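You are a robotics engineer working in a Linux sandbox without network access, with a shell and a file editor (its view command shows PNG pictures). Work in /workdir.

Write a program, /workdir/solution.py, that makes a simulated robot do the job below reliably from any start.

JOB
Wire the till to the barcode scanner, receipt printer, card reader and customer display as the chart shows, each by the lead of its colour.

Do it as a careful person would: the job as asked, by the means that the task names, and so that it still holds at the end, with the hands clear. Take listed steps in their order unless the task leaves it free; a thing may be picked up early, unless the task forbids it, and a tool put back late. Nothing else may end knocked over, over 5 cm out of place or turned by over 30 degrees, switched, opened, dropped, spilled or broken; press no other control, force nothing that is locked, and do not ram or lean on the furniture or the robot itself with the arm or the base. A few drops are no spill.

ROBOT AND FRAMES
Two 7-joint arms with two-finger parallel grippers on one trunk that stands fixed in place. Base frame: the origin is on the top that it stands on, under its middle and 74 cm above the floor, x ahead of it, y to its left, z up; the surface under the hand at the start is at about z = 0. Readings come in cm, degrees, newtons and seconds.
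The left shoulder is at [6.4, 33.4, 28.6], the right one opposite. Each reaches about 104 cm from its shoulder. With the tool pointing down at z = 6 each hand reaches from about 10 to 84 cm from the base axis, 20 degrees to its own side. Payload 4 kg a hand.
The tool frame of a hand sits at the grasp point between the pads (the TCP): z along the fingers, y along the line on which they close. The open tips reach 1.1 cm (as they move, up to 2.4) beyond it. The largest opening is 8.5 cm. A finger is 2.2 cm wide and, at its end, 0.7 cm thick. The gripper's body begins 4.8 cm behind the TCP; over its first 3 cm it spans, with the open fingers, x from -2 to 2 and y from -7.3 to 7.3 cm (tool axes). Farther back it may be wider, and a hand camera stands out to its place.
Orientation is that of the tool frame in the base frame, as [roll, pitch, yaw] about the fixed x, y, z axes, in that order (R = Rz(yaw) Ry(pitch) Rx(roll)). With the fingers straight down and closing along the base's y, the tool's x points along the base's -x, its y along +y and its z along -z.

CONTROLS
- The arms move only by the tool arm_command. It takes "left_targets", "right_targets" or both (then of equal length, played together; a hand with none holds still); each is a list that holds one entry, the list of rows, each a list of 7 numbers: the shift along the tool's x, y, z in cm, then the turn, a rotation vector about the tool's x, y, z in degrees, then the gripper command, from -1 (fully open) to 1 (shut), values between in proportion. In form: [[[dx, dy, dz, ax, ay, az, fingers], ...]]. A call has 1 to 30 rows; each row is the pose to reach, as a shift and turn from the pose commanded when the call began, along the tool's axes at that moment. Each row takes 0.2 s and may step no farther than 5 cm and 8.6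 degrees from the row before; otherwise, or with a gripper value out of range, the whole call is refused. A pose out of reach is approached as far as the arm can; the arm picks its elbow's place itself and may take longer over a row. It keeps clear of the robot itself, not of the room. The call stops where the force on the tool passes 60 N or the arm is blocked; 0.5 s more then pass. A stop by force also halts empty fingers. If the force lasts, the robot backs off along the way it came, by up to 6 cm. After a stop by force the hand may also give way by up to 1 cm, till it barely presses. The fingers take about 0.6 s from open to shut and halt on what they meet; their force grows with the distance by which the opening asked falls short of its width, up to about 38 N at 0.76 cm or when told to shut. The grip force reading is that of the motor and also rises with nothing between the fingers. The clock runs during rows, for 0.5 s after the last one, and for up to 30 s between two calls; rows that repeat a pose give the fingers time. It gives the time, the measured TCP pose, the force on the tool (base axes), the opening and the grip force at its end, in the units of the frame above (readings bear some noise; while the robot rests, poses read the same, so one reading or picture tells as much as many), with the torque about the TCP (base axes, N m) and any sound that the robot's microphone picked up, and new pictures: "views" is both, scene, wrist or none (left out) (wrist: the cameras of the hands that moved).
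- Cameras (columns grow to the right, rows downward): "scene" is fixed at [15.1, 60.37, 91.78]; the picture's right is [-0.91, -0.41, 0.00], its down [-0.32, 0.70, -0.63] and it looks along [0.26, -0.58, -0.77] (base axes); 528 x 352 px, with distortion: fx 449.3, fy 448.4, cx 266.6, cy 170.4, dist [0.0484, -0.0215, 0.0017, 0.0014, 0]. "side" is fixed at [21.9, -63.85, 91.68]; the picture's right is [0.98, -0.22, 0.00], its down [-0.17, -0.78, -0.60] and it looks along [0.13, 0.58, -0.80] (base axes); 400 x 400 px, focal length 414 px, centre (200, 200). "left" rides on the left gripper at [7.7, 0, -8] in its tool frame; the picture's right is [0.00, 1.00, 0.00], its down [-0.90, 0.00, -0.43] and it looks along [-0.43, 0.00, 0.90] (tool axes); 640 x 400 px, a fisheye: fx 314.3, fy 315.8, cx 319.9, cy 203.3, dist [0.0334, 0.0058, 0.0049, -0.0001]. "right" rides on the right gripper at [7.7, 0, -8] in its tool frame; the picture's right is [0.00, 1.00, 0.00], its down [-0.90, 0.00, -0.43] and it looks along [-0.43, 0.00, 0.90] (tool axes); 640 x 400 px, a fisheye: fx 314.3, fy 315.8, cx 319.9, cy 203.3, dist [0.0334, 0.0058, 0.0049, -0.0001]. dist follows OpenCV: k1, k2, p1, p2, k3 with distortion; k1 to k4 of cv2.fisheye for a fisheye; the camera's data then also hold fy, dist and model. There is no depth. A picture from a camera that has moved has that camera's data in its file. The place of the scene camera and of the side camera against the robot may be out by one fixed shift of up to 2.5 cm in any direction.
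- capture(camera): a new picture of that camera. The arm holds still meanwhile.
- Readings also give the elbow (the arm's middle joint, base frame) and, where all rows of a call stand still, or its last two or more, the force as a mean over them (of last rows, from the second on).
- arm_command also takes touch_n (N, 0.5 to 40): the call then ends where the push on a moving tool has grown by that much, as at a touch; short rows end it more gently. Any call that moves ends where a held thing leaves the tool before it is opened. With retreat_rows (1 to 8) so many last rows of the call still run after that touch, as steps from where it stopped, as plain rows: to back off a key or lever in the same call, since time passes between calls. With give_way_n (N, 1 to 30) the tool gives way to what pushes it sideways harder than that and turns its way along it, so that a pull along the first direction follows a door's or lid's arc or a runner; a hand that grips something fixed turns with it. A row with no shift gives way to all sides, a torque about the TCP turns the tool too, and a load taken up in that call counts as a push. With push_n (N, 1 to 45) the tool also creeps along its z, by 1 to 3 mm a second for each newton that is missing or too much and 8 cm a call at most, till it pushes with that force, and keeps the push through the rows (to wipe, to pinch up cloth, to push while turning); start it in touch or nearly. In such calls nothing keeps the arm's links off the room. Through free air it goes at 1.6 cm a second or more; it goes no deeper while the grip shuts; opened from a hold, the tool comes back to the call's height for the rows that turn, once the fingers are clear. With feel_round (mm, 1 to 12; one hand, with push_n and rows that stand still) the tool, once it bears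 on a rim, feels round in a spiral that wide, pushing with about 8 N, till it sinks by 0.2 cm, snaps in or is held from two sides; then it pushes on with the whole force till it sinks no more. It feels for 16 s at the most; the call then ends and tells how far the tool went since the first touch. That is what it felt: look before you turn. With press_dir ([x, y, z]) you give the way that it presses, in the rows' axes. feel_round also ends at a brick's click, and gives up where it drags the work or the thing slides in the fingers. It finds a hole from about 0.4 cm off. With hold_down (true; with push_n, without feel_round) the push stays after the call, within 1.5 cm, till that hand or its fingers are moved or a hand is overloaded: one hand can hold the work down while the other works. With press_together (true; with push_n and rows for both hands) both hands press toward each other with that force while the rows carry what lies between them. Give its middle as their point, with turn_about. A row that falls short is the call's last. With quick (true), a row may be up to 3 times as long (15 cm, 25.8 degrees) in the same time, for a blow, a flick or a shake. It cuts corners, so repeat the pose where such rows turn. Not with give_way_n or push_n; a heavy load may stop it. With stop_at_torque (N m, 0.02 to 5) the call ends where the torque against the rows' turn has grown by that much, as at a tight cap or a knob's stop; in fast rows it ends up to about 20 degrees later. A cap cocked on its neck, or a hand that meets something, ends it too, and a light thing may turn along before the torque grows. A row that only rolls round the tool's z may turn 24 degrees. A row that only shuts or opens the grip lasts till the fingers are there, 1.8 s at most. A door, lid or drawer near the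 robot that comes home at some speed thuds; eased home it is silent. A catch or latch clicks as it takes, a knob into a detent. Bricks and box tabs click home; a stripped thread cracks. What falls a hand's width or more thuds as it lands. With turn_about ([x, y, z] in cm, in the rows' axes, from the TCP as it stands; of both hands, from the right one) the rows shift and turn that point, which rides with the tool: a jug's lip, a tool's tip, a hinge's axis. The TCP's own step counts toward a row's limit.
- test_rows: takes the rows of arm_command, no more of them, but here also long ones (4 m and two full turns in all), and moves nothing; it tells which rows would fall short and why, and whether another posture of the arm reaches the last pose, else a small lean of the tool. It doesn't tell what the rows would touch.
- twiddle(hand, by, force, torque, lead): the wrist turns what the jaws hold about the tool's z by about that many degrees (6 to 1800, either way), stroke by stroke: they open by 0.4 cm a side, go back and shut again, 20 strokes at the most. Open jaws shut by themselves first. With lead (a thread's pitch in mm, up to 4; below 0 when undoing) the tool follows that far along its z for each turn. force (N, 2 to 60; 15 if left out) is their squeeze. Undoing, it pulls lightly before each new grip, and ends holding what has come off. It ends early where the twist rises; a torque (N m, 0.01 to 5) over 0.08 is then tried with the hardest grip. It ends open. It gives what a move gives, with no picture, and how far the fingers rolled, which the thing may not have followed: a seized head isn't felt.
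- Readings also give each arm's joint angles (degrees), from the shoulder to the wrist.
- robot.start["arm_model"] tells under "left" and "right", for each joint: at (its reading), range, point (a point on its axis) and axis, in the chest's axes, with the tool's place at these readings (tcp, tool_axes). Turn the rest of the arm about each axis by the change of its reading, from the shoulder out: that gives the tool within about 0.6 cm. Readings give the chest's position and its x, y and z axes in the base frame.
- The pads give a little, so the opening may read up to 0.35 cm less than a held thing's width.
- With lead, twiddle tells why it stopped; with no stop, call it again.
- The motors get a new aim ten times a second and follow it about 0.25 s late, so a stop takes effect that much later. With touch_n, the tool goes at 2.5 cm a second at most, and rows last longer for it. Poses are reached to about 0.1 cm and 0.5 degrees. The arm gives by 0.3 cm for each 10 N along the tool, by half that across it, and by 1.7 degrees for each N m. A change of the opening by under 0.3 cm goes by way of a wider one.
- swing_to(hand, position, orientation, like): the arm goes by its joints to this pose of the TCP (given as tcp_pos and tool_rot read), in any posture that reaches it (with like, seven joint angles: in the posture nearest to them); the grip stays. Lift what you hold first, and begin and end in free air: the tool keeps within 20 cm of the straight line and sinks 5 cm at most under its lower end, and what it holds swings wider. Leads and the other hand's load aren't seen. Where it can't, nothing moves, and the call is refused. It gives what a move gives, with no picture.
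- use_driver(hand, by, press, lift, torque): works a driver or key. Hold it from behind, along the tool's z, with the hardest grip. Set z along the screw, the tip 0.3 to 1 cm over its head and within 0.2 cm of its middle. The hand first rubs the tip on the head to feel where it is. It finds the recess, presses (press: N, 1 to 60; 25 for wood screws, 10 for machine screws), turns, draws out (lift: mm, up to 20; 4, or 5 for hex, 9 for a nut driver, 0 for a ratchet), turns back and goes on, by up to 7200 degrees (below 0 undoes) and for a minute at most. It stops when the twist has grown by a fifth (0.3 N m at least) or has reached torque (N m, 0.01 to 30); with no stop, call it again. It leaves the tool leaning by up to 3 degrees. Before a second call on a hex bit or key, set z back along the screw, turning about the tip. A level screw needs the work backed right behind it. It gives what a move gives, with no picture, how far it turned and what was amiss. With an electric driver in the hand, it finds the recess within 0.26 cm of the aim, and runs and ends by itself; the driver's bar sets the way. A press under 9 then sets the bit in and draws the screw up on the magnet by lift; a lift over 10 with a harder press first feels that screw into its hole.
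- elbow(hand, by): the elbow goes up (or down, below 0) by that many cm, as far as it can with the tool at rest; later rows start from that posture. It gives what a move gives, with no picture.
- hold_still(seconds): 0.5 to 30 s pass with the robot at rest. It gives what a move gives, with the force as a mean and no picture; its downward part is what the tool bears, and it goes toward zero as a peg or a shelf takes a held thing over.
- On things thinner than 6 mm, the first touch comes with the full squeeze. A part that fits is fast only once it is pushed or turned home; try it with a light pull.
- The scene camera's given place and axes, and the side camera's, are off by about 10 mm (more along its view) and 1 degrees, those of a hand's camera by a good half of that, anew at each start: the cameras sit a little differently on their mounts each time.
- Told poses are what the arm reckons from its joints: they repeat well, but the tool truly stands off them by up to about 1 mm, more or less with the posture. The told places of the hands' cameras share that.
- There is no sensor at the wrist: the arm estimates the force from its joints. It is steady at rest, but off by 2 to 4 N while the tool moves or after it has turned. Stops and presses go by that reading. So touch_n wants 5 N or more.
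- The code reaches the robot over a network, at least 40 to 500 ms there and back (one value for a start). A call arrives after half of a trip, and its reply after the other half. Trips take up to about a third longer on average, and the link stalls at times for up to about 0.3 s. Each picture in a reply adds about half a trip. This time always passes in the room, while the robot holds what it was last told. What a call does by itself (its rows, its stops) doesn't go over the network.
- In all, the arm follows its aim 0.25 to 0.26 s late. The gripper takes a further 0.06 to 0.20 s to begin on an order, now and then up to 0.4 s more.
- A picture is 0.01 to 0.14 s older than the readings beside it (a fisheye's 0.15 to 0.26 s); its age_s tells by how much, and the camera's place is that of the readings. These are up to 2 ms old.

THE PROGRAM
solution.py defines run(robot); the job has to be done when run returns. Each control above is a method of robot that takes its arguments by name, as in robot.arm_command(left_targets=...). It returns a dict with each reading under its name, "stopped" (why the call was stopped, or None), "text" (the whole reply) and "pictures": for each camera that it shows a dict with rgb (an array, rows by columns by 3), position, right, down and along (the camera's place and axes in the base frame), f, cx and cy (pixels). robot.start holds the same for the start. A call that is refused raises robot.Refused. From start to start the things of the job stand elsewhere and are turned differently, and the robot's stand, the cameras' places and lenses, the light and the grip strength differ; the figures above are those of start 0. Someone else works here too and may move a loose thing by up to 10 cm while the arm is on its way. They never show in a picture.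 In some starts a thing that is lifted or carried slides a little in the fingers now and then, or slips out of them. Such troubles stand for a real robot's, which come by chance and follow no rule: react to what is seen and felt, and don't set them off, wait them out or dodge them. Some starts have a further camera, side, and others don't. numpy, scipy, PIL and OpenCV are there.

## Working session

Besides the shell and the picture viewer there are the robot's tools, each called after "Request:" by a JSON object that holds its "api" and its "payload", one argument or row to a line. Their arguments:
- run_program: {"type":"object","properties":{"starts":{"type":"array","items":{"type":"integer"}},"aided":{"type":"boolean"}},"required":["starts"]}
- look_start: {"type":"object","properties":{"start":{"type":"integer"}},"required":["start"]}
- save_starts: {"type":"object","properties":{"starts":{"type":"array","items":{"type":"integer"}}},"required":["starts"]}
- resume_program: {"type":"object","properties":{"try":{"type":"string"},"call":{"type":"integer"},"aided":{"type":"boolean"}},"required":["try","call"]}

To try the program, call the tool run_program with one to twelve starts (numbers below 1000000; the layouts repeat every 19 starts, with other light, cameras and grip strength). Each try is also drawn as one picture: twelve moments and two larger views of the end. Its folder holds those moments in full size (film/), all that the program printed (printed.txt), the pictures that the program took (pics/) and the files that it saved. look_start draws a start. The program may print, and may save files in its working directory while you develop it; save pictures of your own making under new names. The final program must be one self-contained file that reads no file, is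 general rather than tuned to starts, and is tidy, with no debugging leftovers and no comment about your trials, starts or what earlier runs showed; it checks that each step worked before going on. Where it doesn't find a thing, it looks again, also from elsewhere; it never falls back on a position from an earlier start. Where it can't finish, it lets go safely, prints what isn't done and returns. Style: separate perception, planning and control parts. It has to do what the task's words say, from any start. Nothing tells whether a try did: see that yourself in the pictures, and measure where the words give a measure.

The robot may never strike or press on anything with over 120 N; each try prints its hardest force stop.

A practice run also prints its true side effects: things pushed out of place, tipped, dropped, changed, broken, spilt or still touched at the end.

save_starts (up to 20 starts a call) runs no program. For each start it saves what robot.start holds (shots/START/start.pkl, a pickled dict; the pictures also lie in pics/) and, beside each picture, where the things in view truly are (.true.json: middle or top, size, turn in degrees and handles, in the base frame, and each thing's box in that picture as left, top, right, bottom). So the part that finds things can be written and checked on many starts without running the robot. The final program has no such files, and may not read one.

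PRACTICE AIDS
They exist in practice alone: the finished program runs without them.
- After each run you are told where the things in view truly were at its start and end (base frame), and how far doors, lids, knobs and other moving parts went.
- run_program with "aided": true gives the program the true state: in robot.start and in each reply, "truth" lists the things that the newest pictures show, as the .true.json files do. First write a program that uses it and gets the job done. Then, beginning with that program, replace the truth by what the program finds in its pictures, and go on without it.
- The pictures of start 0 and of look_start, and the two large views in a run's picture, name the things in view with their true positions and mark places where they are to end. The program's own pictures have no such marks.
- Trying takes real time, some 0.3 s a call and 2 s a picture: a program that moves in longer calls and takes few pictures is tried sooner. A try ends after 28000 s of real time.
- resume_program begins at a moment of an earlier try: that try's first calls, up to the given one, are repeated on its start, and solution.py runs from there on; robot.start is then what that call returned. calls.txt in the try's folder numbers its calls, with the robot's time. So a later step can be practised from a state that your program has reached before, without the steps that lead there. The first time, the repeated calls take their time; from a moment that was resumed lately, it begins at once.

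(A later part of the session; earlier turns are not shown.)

View /tmp/a.png

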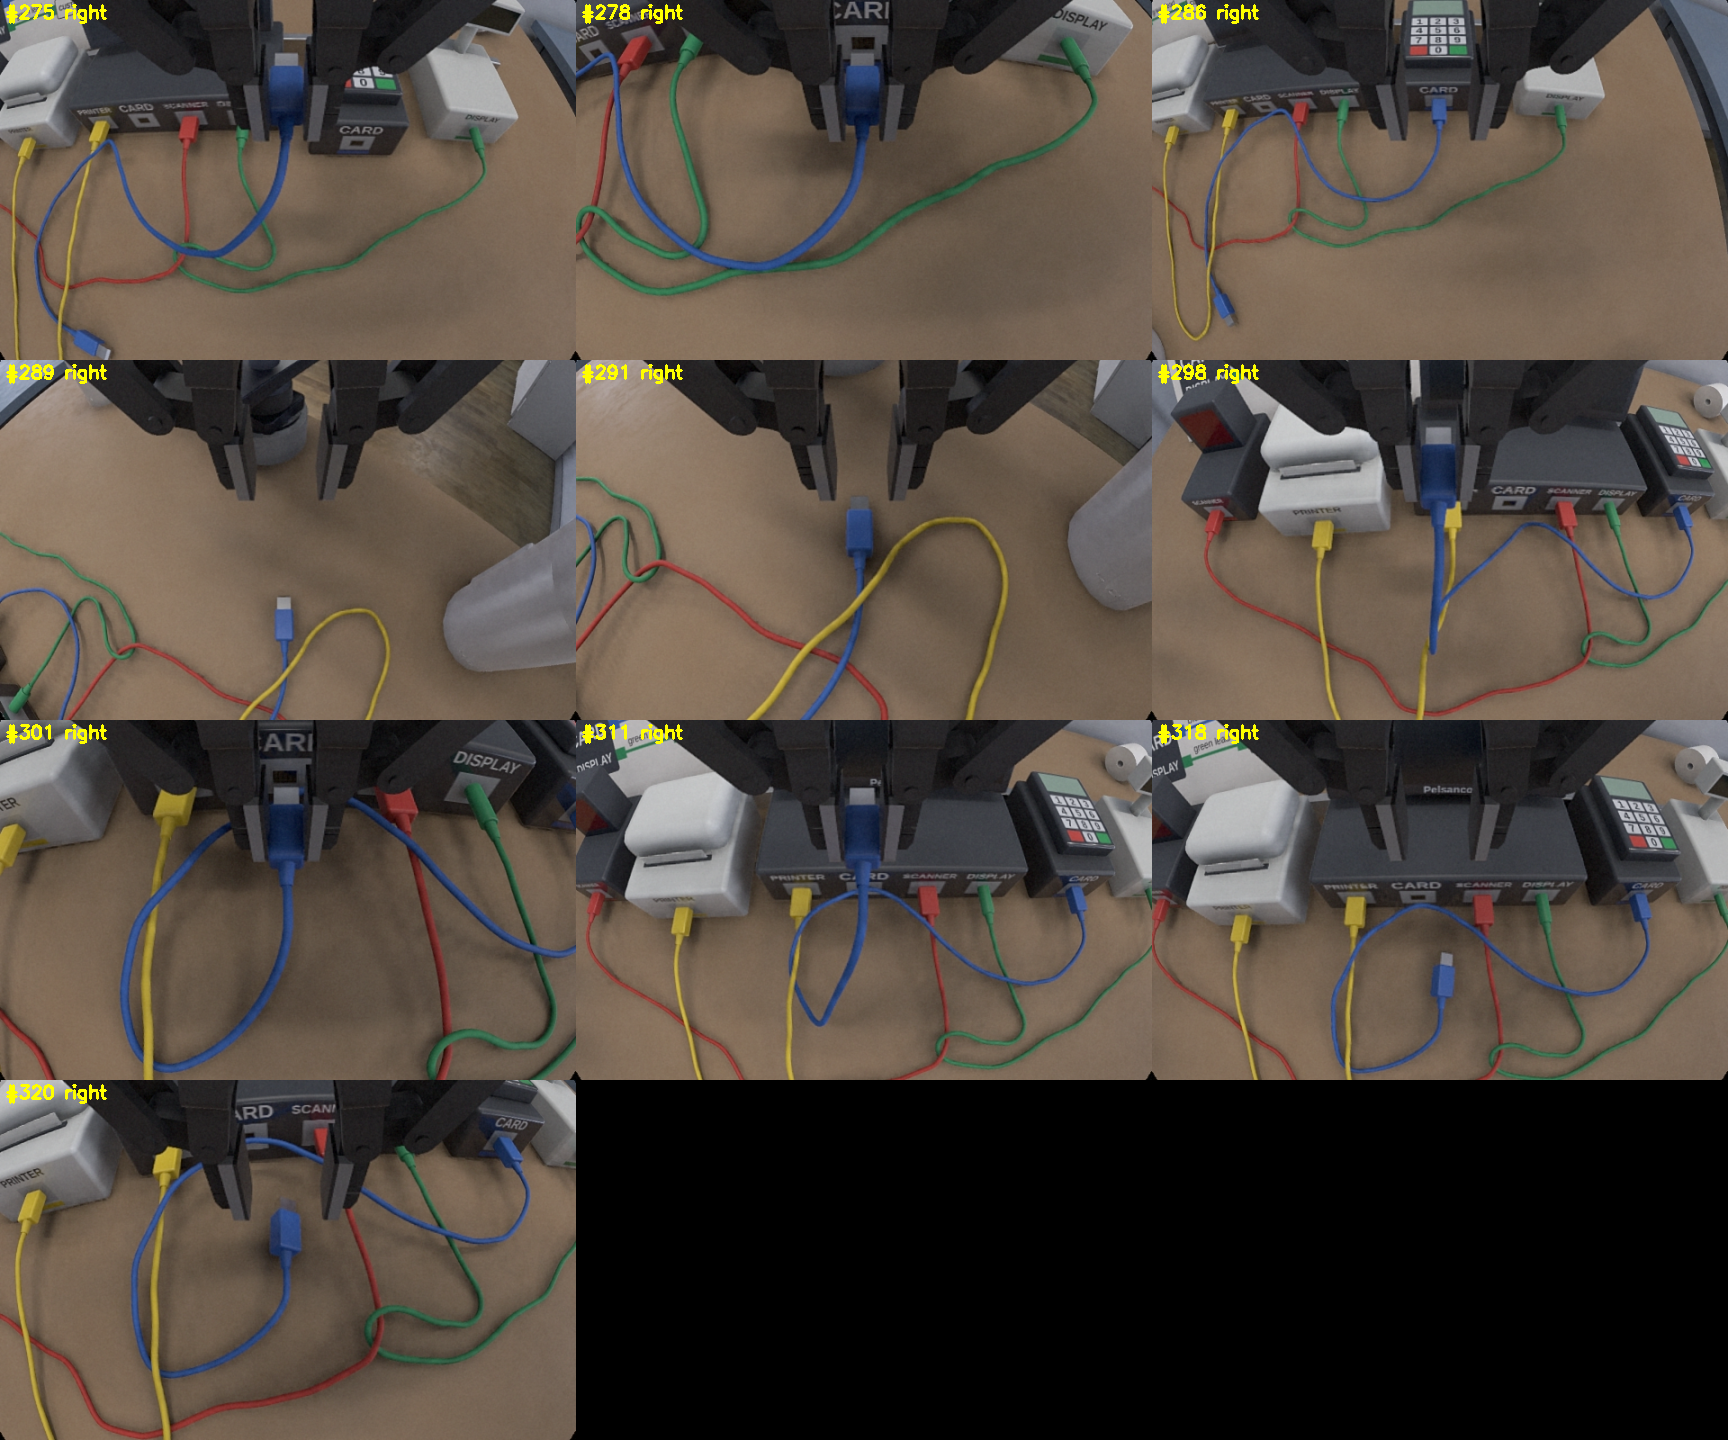

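```bash
cd /workdir && wc -l src/* && cat src/a_head.py src/b_view.py src/c_sockets.py
```

```text
  129 src/a_head.py
  225 src/b_view.py
  218 src/c_sockets.py
  254 src/d_plugs.py
  157 src/e_bench.py
  117 src/f_kinematics.py
  296 src/g_grasps.py
  150 src/h_arms.py
  333 src/i_job.py
   31 src/z_debug.py
 1910 total
"""Wire a till to its four devices with the coloured leads that lie in front of them.

Lengths are in cm, angles in degrees, forces in N. A heading is a direction on the desk,
counted from the base's x toward its y.
"""
from collections import Counter
from contextlib import suppress
from dataclasses import dataclass, field, replace
from functools import cache, cached_property, reduce
from itertools import combinations, islice, permutations, product

import cv2
import numpy as np
from scipy import ndimage
from scipy.optimize import least_squares
from scipy.spatial.transform import Rotation
from scipy.special import ndtr

HANDS = ("left", "right")
TILL, DEVICE = "till", "device"     # the two ends of a lead
UP = np.array([0.0, 0.0, 1.0])


# ======================================================================================
# Geometry and the parts' dimensions
# ======================================================================================

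@dataclass(frozen=True)
class Shape:
    """A type of plug and its hole. The plug's origin is the middle of its body, x toward the tip."""
    length: float
    width: float
    height: float
    tip: float
    hole: tuple
    round: bool = False


FLAT = Shape(2.6, 1.7, 1.1, 1.0, (1.33, 0.58))
BLOCK = Shape(2.6, 1.6, 1.4, 1.4, (1.32, 0.92))
BARREL = Shape(2.6, 1.2, 1.2, 1.1, (0.68, 0.68), round=True)
SHAPES = {"red": FLAT, "yellow": FLAT, "blue": BLOCK, "green": BARREL}
COLOURS = tuple(SHAPES)
BOOT = (1.1, 0.42, 0.26)        # strain relief: length, radius at the body and at the cable
CABLE_RADIUS = 0.2
LEAD_REACH = 45.0               # how far apart the two plugs of a lead may be taken
SOCKET_HEIGHT = 2.8
PLATE = (3.22, 2.49)
STRIPE = (3.4, 0.62, -1.78)     # a device's colour stripe: width, height, middle under the hole
FRONT_HEIGHT, DEPTH = 6.1, 14.0
# What stands round a socket: its width, and the setback and height of its tall part.
TILL_OUTLINE = (7.8, 6.5, 19.5)
DEVICE_OUTLINES = {"red": (8.5, 3.0, 13.2), "yellow": (12.5, 2.5, 9.5),
                   "blue": (9.5, 1.5, 8.1), "green": (10.5, 3.0, 14.6)}
PAD_HALF = 1.1


def wrap(angle):
    return (np.asarray(angle, float) + 180.0) % 360.0 - 180.0


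def ahead(heading):
    return np.array([np.cos(np.radians(heading)), np.sin(np.radians(heading)), 0.0])


def leftward(heading):
    return ahead(heading + 90.0)


def turn(rotvec):
    return Rotation.from_rotvec(rotvec, degrees=True).as_matrix()


def grid(*axes):
    return np.stack(np.meshgrid(*axes, indexing="ij"), -1).reshape(-1, len(axes))


@dataclass(frozen=True)
class Pose:
    """A frame: its origin p and its axes as the columns of R."""
    p: np.ndarray
    R: np.ndarray

    def __matmul__(self, other):
        return Pose(self.p + self.R @ other.p, self.R @ other.R)

    def inverse(self):
        return Pose(-self.R.T @ self.p, self.R.T)

    def carry(self, points):
        return np.asarray(points) @ self.R.T + self.p

    def local(self, points):
        return (np.asarray(points) - self.p) @ self.R

    def shifted(self, by):
        return Pose(self.p + by, self.R)

    def nudged(self, step):
        """Moved by a shift and a rotation vector, both in the frame's own axes."""
        return self @ Pose(np.asarray(step[:3], float), turn(step[3:]))

    def step_to(self, other):
        d = self.inverse() @ other
        return np.r_[d.p, Rotation.from_matrix(d.R).as_rotvec(degrees=True)]

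    @property
    def heading(self):
        return float(np.degrees(np.arctan2(self.R[1, 0], self.R[0, 0])))


def level_pose(p, heading):
    return Pose(np.asarray(p, float), turn([0.0, 0.0, heading]))


def tool_pose(p, heading, lean=0.0):
    """Fingers down (leant forward by lean), with the camera behind them looking along heading."""
    return Pose(np.asarray(p, float), turn([0.0, 0.0, heading]) @ turn([0.0, 180.0 - lean, 0.0]))


def tool_heading(pose):
    return float(wrap(pose.heading + 180.0))


def finger_reach(opening):
    """How far the finger tips stand beyond the TCP; they swing on links."""
    link = 5.715
    return 2.35 - link + np.sqrt(link ** 2 - (opening / 2 - 0.6) ** 2)


# ======================================================================================
# Perception: pictures
# ======================================================================================

def remap(image, uv):
    """The image's values at any array of pixel places; zero outside."""
    flat = np.asarray(uv, np.float32).reshape(-1, 2)
    rows = -(-len(flat) // 4096)
    padded = np.zeros((rows * 4096, 2), np.float32)
    padded[:len(flat)] = flat
    out = cv2.remap(image, padded.reshape(rows, 4096, 2), None, cv2.INTER_LINEAR)
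    return out.reshape(-1, *image.shape[2:])[:len(flat)].reshape(*uv.shape[:-1], *image.shape[2:])


def blur(image, sigma):
    return cv2.GaussianBlur(np.asarray(image, np.float32), (0, 0), sigma)


class Lens:
    """A hand camera's fisheye."""

    def __init__(self, picture):
        self.f = np.array([picture["f"], picture.get("fy", picture["f"])], float)
        self.c = np.array([picture["cx"], picture["cy"]], float)
        self.k = np.r_[np.asarray(picture.get("dist", np.zeros(4)), float)[3::-1], 1.0]

    def project(self, points):
        r = np.hypot(points[..., 0], points[..., 1]) + 1e-9
        angle = np.arctan2(r, points[..., 2])
        return points[..., :2] * (angle * np.polyval(self.k, angle ** 2) / r)[..., None] * self.f + self.c

    def rays(self, uv):
        xy = (np.asarray(uv, float) - self.c) / self.f
        r = np.linalg.norm(xy, axis=-1) + 1e-9
        angle = r
        for _ in range(6):
            angle = r / np.polyval(self.k, angle ** 2)
        return np.concatenate([xy * (np.sin(angle) / r)[..., None], np.cos(angle)[..., None]], -1)


def told_camera(picture):
    axes = np.column_stack([picture["right"], picture["down"], picture["along"]])
    return Pose(np.asarray(picture["position"], float), Rotation.from_matrix(axes).as_matrix())


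def log_chroma(rgb):
    logs = np.log(blur(rgb, 0.7) + 8.0)
    return logs[..., [0, 2]] - logs[..., 1:2]


def desk_chroma(pictures):
    """The chroma of the brown desk, against which all colours are judged."""
    c = np.concatenate([log_chroma(p["rgb"])[::3, ::3].reshape(-1, 2) for p in pictures])
    brown = c[(c[:, 0] > 0.05) & (c[:, 1] < -0.08) & (c[:, 0] - c[:, 1] > 0.22) & (c[:, 1] > -0.65)]
    middle = np.median(brown, axis=0)
    return np.median(brown[np.linalg.norm(brown - middle, axis=1) < 0.12], axis=0)


def colourfulness(chroma):
    """For each lead colour: about 1 on that colour, 0 on the desk, on greys and on other colours."""
    u, v = chroma[..., 0], chroma[..., 1]
    raw = {"red": (u - 0.08 - 0.6 * np.maximum(-v, 0.0) - np.maximum(v - 0.35, 0.0)) / 0.45,
           "yellow": (-v - 0.06 - np.maximum(np.abs(u) - 0.15, 0.0)) / 0.45,
           "green": (-u - 0.12 - 1.1 * np.maximum(v + 0.05, 0.0)) / 0.55,
           "blue": np.minimum((v - 0.6 * u - 0.6) / 0.4, (-u - 0.1) / 0.2)}
    return {name: np.clip(value, 0.0, 1.5).astype(np.float32) for name, value in raw.items()}


@dataclass
class Camera:
    """What is known of one hand's camera: its told and its true place in the tool frame."""
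    lens: Lens
    told: Pose
    true: Pose
    desk: np.ndarray


class View:
    """A hand camera's picture, with the camera's true place in the base frame."""

    def __init__(self, picture, camera, opening):
        self.rgb = np.asarray(picture["rgb"], np.float32)
        self.camera, self.opening = camera, opening
        self.tool = told_camera(picture) @ camera.told.inverse()
        self.pose = self.tool @ camera.true

    def project(self, points):
        return self.camera.lens.project(self.pose.local(points))

    def rays(self, uv):
        return self.camera.lens.rays(uv) @ self.pose.R.T

    def sample(self, image, points):
        return remap(image, self.project(points))

    def distance(self, point):
        return float(np.linalg.norm(point - self.pose.p))

    def sees(self, points):
        return self.sample(self.free, points) > 0.99

    @cached_property
    def chroma(self):
        return log_chroma(self.rgb) - self.camera.desk.astype(np.float32)

    @cached_property
    def colour(self):
        return colourfulness(self.chroma)

    @cached_property
    def any_colour(self):
        return np.max(list(self.colour.values()), axis=0)

    @cached_property
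    def near_colour(self):
        """Each colour's map widened over its blurred fringe."""
        return {name: cv2.dilate(image, np.ones((3, 3))) for name, image in self.colour.items()}

    @cached_property
    def depth_inside(self):
        """For each colour, how many pixels deep inside a patch of that colour each pixel lies."""
        return {name: cv2.distanceTransform((image * self.free > 0.4).astype(np.uint8), cv2.DIST_L2, 5)
                for name, image in self.colour.items()}

    @cached_property
    def things(self):
        """Over 0.5 where the picture shows anything but the desk: lead colours and greys."""
        desk = self.camera.desk.astype(np.float32)
        return np.maximum(self.any_colour, 0.75 * (self.chroma @ -desk) / (desk @ desk))

    @cached_property
    def light(self):
        return np.log(self.rgb.mean(axis=2) + 8.0)

    @cached_property
    def free(self):
        """1 where the picture shows the room, 0 where it shows the hand's own fingers."""
        mask = np.zeros(self.rgb.shape[:2], np.uint8)
        mask[2:-2, 2:-2] = 1
        half, tip = self.opening / 2, finger_reach(self.opening)
        boxes = [((-1.1, 1.1), (half, half + 0.8), (tip - 3.8, tip)),
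                 ((-0.8, 0.8), (half + 0.7, half + 1.5), (tip - 3.8, tip - 0.2)),
                 ((-1.4, 1.4), (half + 0.15, half + 3.5), (tip - 5.2, tip - 3.3)),
                 ((-2.0, 2.0), (min(half, 1.0) + 0.3, 7.3), (-8.0, tip - 5.6))]
        for (xs, ys, zs), side in product(boxes, (-1, 1)):
            corners = grid(np.linspace(*xs, 3), side * np.linspace(*ys, 5), np.linspace(*zs, 3))
            uv = self.camera.lens.project(self.camera.true.local(corners))
            cv2.fillConvexPoly(mask, cv2.convexHull(np.round(uv * 16).astype(np.int32)), 0, shift=4)
        return mask.astype(np.float32)


def find_edges(image, uv, normals, reach):
    """Along each normal, the offset of the strongest fall of the image, and its steepness."""
    steps = np.arange(-reach, reach + 0.01, 0.5)
    profile = remap(image, uv[:, None] + steps[None, :, None] * normals[:, None])
    fall = -ndimage.gaussian_filter1d(profile, 1.5, axis=1, order=1, mode="nearest") * 2.0
    best = np.argmax((fall * (1.0 - 0.4 * np.abs(steps) / reach))[:, 1:-1], axis=1) + 1
    a, b, c = (fall[np.arange(len(uv)), best + k] for k in (-1, 0, 1))
    between = np.clip(0.5 * (a - c) / np.minimum(a - 2 * b + c, -1e-9), -1.0, 1.0)
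    return steps[best] + 0.5 * between, b


# ======================================================================================
# Perception: where the hand cameras sit, from the edges of the open fingers
# ======================================================================================

# Edges of the open finger on the tool's +y side: from, to, and the way from light to dark.
FINGER_EDGES = (((-1.1, 4.335, -2.0), (-1.1, 4.335, 0.8), (0, 1, 0)),
                ((-0.6, 4.285, 1.08), (0.6, 4.28, 1.08), (0, 1, 0)),
                ((1.1, 4.31, 0.87), (1.1, 4.42, 0.87), (0, 0, -1)),
                ((1.1, 4.49, -2.3), (1.1, 4.49, 0.6), (0, -1, 0)),
                ((1.1, 5.02, -2.3), (1.1, 5.02, -1.1), (0, 1, 0)))


def finger_edge_points():
    """Points on both fingers' edges, with the edges' directions and their dark sides."""
    parts = []
    for (a, b, dark), side in product(FINGER_EDGES, (-1, 1)):
        a, b, dark = (np.array(v, float) * (1, side, 1) for v in (a, b, dark))
        count = max(6, int(8 * np.linalg.norm(b - a)))
        parts.append(np.stack(np.broadcast_arrays(np.linspace(a, b, count), b - a, dark)))
    return np.concatenate(parts, axis=1)


def calibrate_camera(shots):
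    """The Camera from (picture, tool pose) pairs taken with the fingers wide open; None if unsure."""
    pictures = [picture for picture, _ in shots]
    lens = Lens(pictures[0])
    mounts = [tool.inverse() @ told_camera(picture) for picture, tool in shots]
    told = Pose(np.mean([m.p for m in mounts], axis=0),
                Rotation.from_matrix([m.R for m in mounts]).mean().as_matrix())
    light = np.mean([np.log(p["rgb"].mean(axis=2) + 8.0) for p in pictures], axis=0).astype(np.float32)
    points, along, dark = finger_edge_points()

    def image_edges(step):
        mount = told.nudged(step)
        uv, uv_along, uv_dark = (lens.project(mount.local(points + 0.01 * d)) for d in (0.0, along, dark))
        normals = (uv_along - uv)[:, ::-1] * (1, -1)
        normals *= np.sign(np.sum(normals * (uv_dark - uv), axis=1))[:, None]
        return uv, normals / np.linalg.norm(normals, axis=1)[:, None]

    step = np.zeros(6)
    for span, pitch, sigma in ((2.2, 0.2, 2.5), (0.3, 0.06, 1.3)):
        shifts = step[:3] + grid(*[np.arange(-span, span + 0.01, pitch)] * 3)
        uv = lens.project(told.local(points[::2])[None] - shifts[:, None])
        normals = image_edges(step)[1][::2] * sigma
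        soft = blur(light, sigma)
        fall = remap(soft, uv - normals) - remap(soft, uv + normals)
        step[:3] = shifts[np.argmax(np.tanh(fall / 0.2).mean(axis=1))]
    spread = np.array([1.0, 1.0, 1.0, 0.25, 0.25, 0.25])
    for reach in (5.0, 3.0, 2.0):
        uv, normals = image_edges(step)
        offsets, steepness = find_edges(light, uv, normals, reach)
        found, weight = uv + offsets[:, None] * normals, np.clip(steepness / 0.06, 0.0, 1.0)

        def misses(s):
            return np.sum((lens.project(told.nudged(s).local(points)) - found) * normals, axis=1)

        step = least_squares(lambda s: np.r_[misses(s) * weight, 0.4 * s / spread], step,
                             loss="soft_l1", f_scale=0.4).x
    if np.mean((np.abs(misses(step)) < 0.8) & (weight > 0.5)) < 0.6:
        return None
    return Camera(lens, told, told.nudged(step), desk_chroma(pictures))


# ======================================================================================
# Perception: sockets and their labels
# ======================================================================================

@dataclass(eq=False)
class Socket:
    """A socket: the middle of its hole, and the heading along which a plug goes in."""
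    p: np.ndarray
    heading: float
    shape: Shape
    stripe: str = None          # the colour under a device's socket; the till's have none
    error: float = np.inf       # how unsure the place is
    views: list = field(default_factory=list, repr=False)

    def face(self, u, v):
        """Points of the front, u to the right of the hole and v above it."""
        return self.p - np.asarray(u)[..., None] * leftward(self.heading) + np.asarray(v)[..., None] * UP


def face_hits(view, rays, p, heading):
    """Where rays meet the upright plane through p: to the right of p and above it."""
    normal = ahead(heading)
    hits = view.pose.p - p + rays * ((p - view.pose.p) @ normal / np.maximum(rays @ normal, 1e-3))[:, None]
    return -hits @ leftward(heading), hits[:, 2]


def face_pattern(shape, u, v, soft):
    """How much of each point is plate, hole and stripe, with the edges softened as in a picture."""
    def box(width, height, middle=0.0):
        return ((ndtr((u + width / 2) / soft[0]) - ndtr((u - width / 2) / soft[0]))
                * (ndtr((v - middle + height / 2) / soft[1]) - ndtr((v - middle - height / 2) / soft[1])))

    if shape.round:
        r = np.hypot(u, v) + 1e-6
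        hole = ndtr((shape.hole[0] / 2 - r) / (np.hypot(soft[0] * u, soft[1] * v) / r + 1e-6))
    else:
        hole = box(*shape.hole)
    return box(*PLATE), hole, box(*STRIPE)


class FacePatch:
    """The pixels of one view round a socket, to be explained by the socket's pattern."""

    def __init__(self, view, socket, us, vs, usable):
        uv = view.project(socket.face(*grid(np.linspace(*us, 5), np.linspace(*vs, 5)).T))
        size = np.array(view.rgb.shape[1::-1])
        low, high = np.clip(uv.min(0), 0, size).astype(int), np.clip(uv.max(0) + 1, 0, size).astype(int)
        pixels = grid(np.arange(low[0], high[0]), np.arange(low[1], high[1]))
        rays = view.rays(pixels)
        u, v = face_hits(view, rays, socket.p, socket.heading)
        inside = (u > us[0]) & (u < us[1]) & (v > vs[0]) & (v < vs[1])
        keep = inside & (usable[pixels[:, 1], pixels[:, 0]] > 0.99)
        self.view, self.rays, self.u, self.v = view, rays[keep], u[keep], v[keep]
        self.rgb = view.rgb[pixels[keep, 1], pixels[keep, 0]].astype(float)
        self.share = keep.sum() / max(inside.sum(), 1)
        per_cm = view.project(socket.face([0.1, 0.0], [0.0, 0.1])) - view.project(socket.p)
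        self.soft = 0.1 / np.linalg.norm(per_cm, axis=1)
        self.weight = np.ones(len(self.rays))

    def explain(self, p, heading, shape):
        """The best colours of body, plate, hole and stripe, and what they leave unexplained."""
        plate, hole, stripe = face_pattern(shape, *face_hits(self.view, self.rays, p, heading), self.soft)
        body, plate = 1.0 - plate - stripe, plate - hole
        basis = np.column_stack([body, plate, hole, stripe, body * self.u, body * self.v,
                                 plate * self.u, plate * self.v, plate * self.u ** 2 / 3])
        weighted = basis * self.weight[:, None]
        colours = np.linalg.solve(weighted.T @ basis + 1e-3 * np.eye(basis.shape[1]), weighted.T @ self.rgb)
        return colours[:4], self.rgb - basis @ colours

    def misfit(self, p, heading, shape):
        return self.explain(p, heading, shape)[1].mean(axis=1) * np.sqrt(self.weight)

    def reweigh(self, p, heading, shape):
        size = np.linalg.norm(self.explain(p, heading, shape)[1], axis=1)
        self.weight = 1.0 / (1.0 + (size / (3.5 * np.median(size) + 1.0)) ** 2)

    def contrast(self, p, heading, shape):
        """How much darker than the plate the hole is: as a ratio, and against the unexplained rest."""
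        colours, rest = self.explain(p, heading, shape)
        plate, hole = colours[1].mean(), colours[2].mean()
        near = (np.abs(self.u) < 1.9) & (np.abs(self.v) < 1.4)
        noise = np.sqrt(np.average(rest.mean(axis=1) ** 2, weights=self.weight * near + 1e-9))
        return hole / max(plate, 1.0), (plate - hole) / max(noise, 1.0)


def fit_face(patches, socket, spread, rounds=2):
    """The socket moved to fit the patches; spread says how far it may be off (x, y, z, heading)."""
    def placed(step):
        return socket.p + step[:3], socket.heading + step[3], socket.shape

    def misfit(step):
        return np.concatenate([patch.misfit(*placed(step)) / 12.0 for patch in patches] + [step / spread])

    step = np.zeros(4)
    for _ in range(rounds):
        for patch in patches:
            patch.reweigh(*placed(step))
        step = least_squares(misfit, step, x_scale=[0.1, 0.1, 0.1, 3.0], method="lm", max_nfev=40,
                             ftol=1e-3, xtol=1e-3).x
    return replace(socket, p=placed(step)[0], heading=float(placed(step)[1]))


def stripe_colour(view, colours):
    logs = np.log(np.maximum(colours[3], 0.0) + 8.0)
    strength = colourfulness(logs[[0, 2]] - logs[1] - view.camera.desk)
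    name = max(strength, key=strength.get)
    distinct = np.linalg.norm(colours[3] / colours[3].sum() - colours[0] / colours[0].sum()) > 0.08
    return name if strength[name] > 0.2 and distinct else None


def measure_socket(view, guess):
    """The socket near a guess, with its type and stripe; None if the view shows none there."""
    socket = guess
    for attempt in range(2):
        patch = FacePatch(view, socket, (-2.1, 2.1), (-2.4, 1.42), view.free)
        if patch.share < 0.7 or len(patch.rays) < 120:
            return None
        shape = min((FLAT, BLOCK, BARREL), key=lambda s: np.abs(patch.misfit(socket.p, socket.heading, s)).sum())
        socket = replace(socket, p=np.r_[socket.p[:2], SOCKET_HEIGHT], shape=shape)
        socket = fit_face([patch], socket, np.array([2.0, 2.0, 0.03, 30.0]))
        ratio, clarity = patch.contrast(socket.p, socket.heading, shape)
        if ratio > 0.72 or clarity < (4.5, 6.5)[attempt] or np.linalg.norm(socket.p - guess.p) > 1.2:
            return None
    colours = patch.explain(socket.p, socket.heading, shape)[0]
    stripe = stripe_colour(view, colours)
    if stripe is None and colours[0].mean() > 0.75 * colours[1].mean():
        return None
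    error = 0.3 * np.hypot(*patch.soft) / patch.share ** 2 * (1.0 + 10.0 / clarity)
    return replace(socket, stripe=stripe, error=error, views=[view])


def socket_guesses(view, count=24):
    """Dark spots on grey that look most like a socket when taken to be at the sockets' height."""
    pitch, span = 0.12, np.arange(-45.0, 45.0, 0.12)
    plane = np.dstack([*np.meshgrid(view.pose.p[0] + span, view.pose.p[1] + span, indexing="ij"),
                       np.full((len(span),) * 2, SOCKET_HEIGHT)])
    uv = view.project(plane)
    light = remap(view.light, uv)
    spot = blur(light, 0.6 / pitch) - blur(light, 0.2 / pitch)
    peaks = (spot == ndimage.maximum_filter(spot, 11)) & (spot > 0.05) & (remap(view.free, uv) > 0.99)
    spots = plane[peaks]
    grey = np.linalg.norm(view.sample(blur(view.chroma, 3.0), spots) + view.camera.desk, axis=1) < 0.3
    spots = spots[grey & (np.linalg.norm(spots - view.pose.p, axis=1) < 55.0)]
    if not len(spots):
        return []
    u, v = grid(np.arange(-2.0, 2.01, 0.25), np.arange(-2.25, 1.41, 0.2)).T
    bearing = np.degrees(np.arctan2(*(spots - view.pose.p)[:, 1::-1].T))
    best = [(-1.0, None)] * len(spots)
    for skew in np.arange(-63.0, 64.0, 9.0):
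        headings = np.radians(bearing + skew)
        right = np.column_stack([np.sin(headings), -np.cos(headings), np.zeros(len(spots))])
        rgb = view.sample(view.rgb, spots[:, None] + u[:, None] * right[:, None] + v[:, None] * UP)
        for shape in (FLAT, BLOCK, BARREL):
            plate, hole, stripe = face_pattern(shape, u, v, (0.13, 0.2))
            basis = np.column_stack([1.0 - plate - stripe, plate - hole, hole, stripe, u, v])
            colours = np.linalg.pinv(basis) @ rgb
            rest = (rgb - basis @ colours).mean(axis=2).std(axis=1)
            score = (colours[:, 1] - colours[:, 2]).mean(axis=1) / (rest + 2.0)
            best = [(s, Socket(p, b + skew, shape)) if s > old[0] else old
                    for s, p, b, old in zip(score, spots, bearing, best)]
    return [guess for score, guess in sorted(best, key=lambda b: -b[0])[:count] if score > 2.5]


def find_sockets(view):
    found = []
    for guess in socket_guesses(view):
        if all(np.linalg.norm(guess.p - s.p) > 3.5 for s in found):
            socket = measure_socket(view, guess)
            if socket is not None and socket.error < 0.3:
                found.append(socket)
    return found


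def measure_between_fingers(view, socket, held):
    """The socket's place from what shows of it above a held plug; None if its hole isn't there."""
    usable = view.free * (view.any_colour < 0.5)
    for part in plug_parts(held.shape):
        outline = cv2.convexHull(np.round(view.project(held.pose.carry(part * 1.04))).astype(np.int32))
        cv2.fillConvexPoly(usable, outline, 0.0)
    usable = cv2.erode(usable, np.ones((3, 3)))
    patch = FacePatch(view, socket, (-1.3, 1.3), (-0.9, 1.15), usable)
    if len(patch.rays) < 150:
        return None
    starts = (replace(socket, p=socket.p + x * ahead(socket.heading) + y * leftward(socket.heading))
              for x, y in grid(*[np.arange(-0.45, 0.46, 0.15)] * 2))
    start = min(starts, key=lambda s: np.sum(patch.misfit(s.p, s.heading, s.shape) ** 2))
    fitted = fit_face([patch], start, np.array([0.5, 0.5, 0.001, 0.01]))
    ratio, clarity = patch.contrast(fitted.p, fitted.heading, fitted.shape)
    return fitted if ratio < 0.75 and clarity > 4.0 else None


def label_of(socket):
    """The word over a socket as an upright little picture, light on dark, from the best view of it."""
    u, v = np.meshgrid(np.arange(-2.8, 2.81, 0.06), np.arange(2.8, 1.34, -0.06))
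    points = socket.face(u, v)

    def worth(view):
        per_cm = view.project(socket.face([0.1, 0.0], [2.0, 2.1])) - view.project(socket.face(0.0, 2.0))
        return abs(np.linalg.det(per_cm)) * view.sees(points).mean() ** 4

    view = max(socket.views, key=worth)
    word, seen = view.sample(view.light, points), view.sees(points)
    if not seen.any():
        return np.zeros(u.shape, np.float32)
    word = np.where(seen, word - np.median(word[seen]), 0.0)
    return ink(word * np.sign(np.sum(word[6:-6] ** 3)))


def ink(word):
    """A word's picture with the shading taken out, fit for comparing."""
    return blur(word, 1.2) - blur(word, 6.0)


def likeness(a, b):
    """How alike two words' pictures are, from -1 to 1, allowing for a small shift."""
    return float(cv2.matchTemplate(a, b[3:-3, 5:-5], cv2.TM_CCOEFF_NORMED).max())
```

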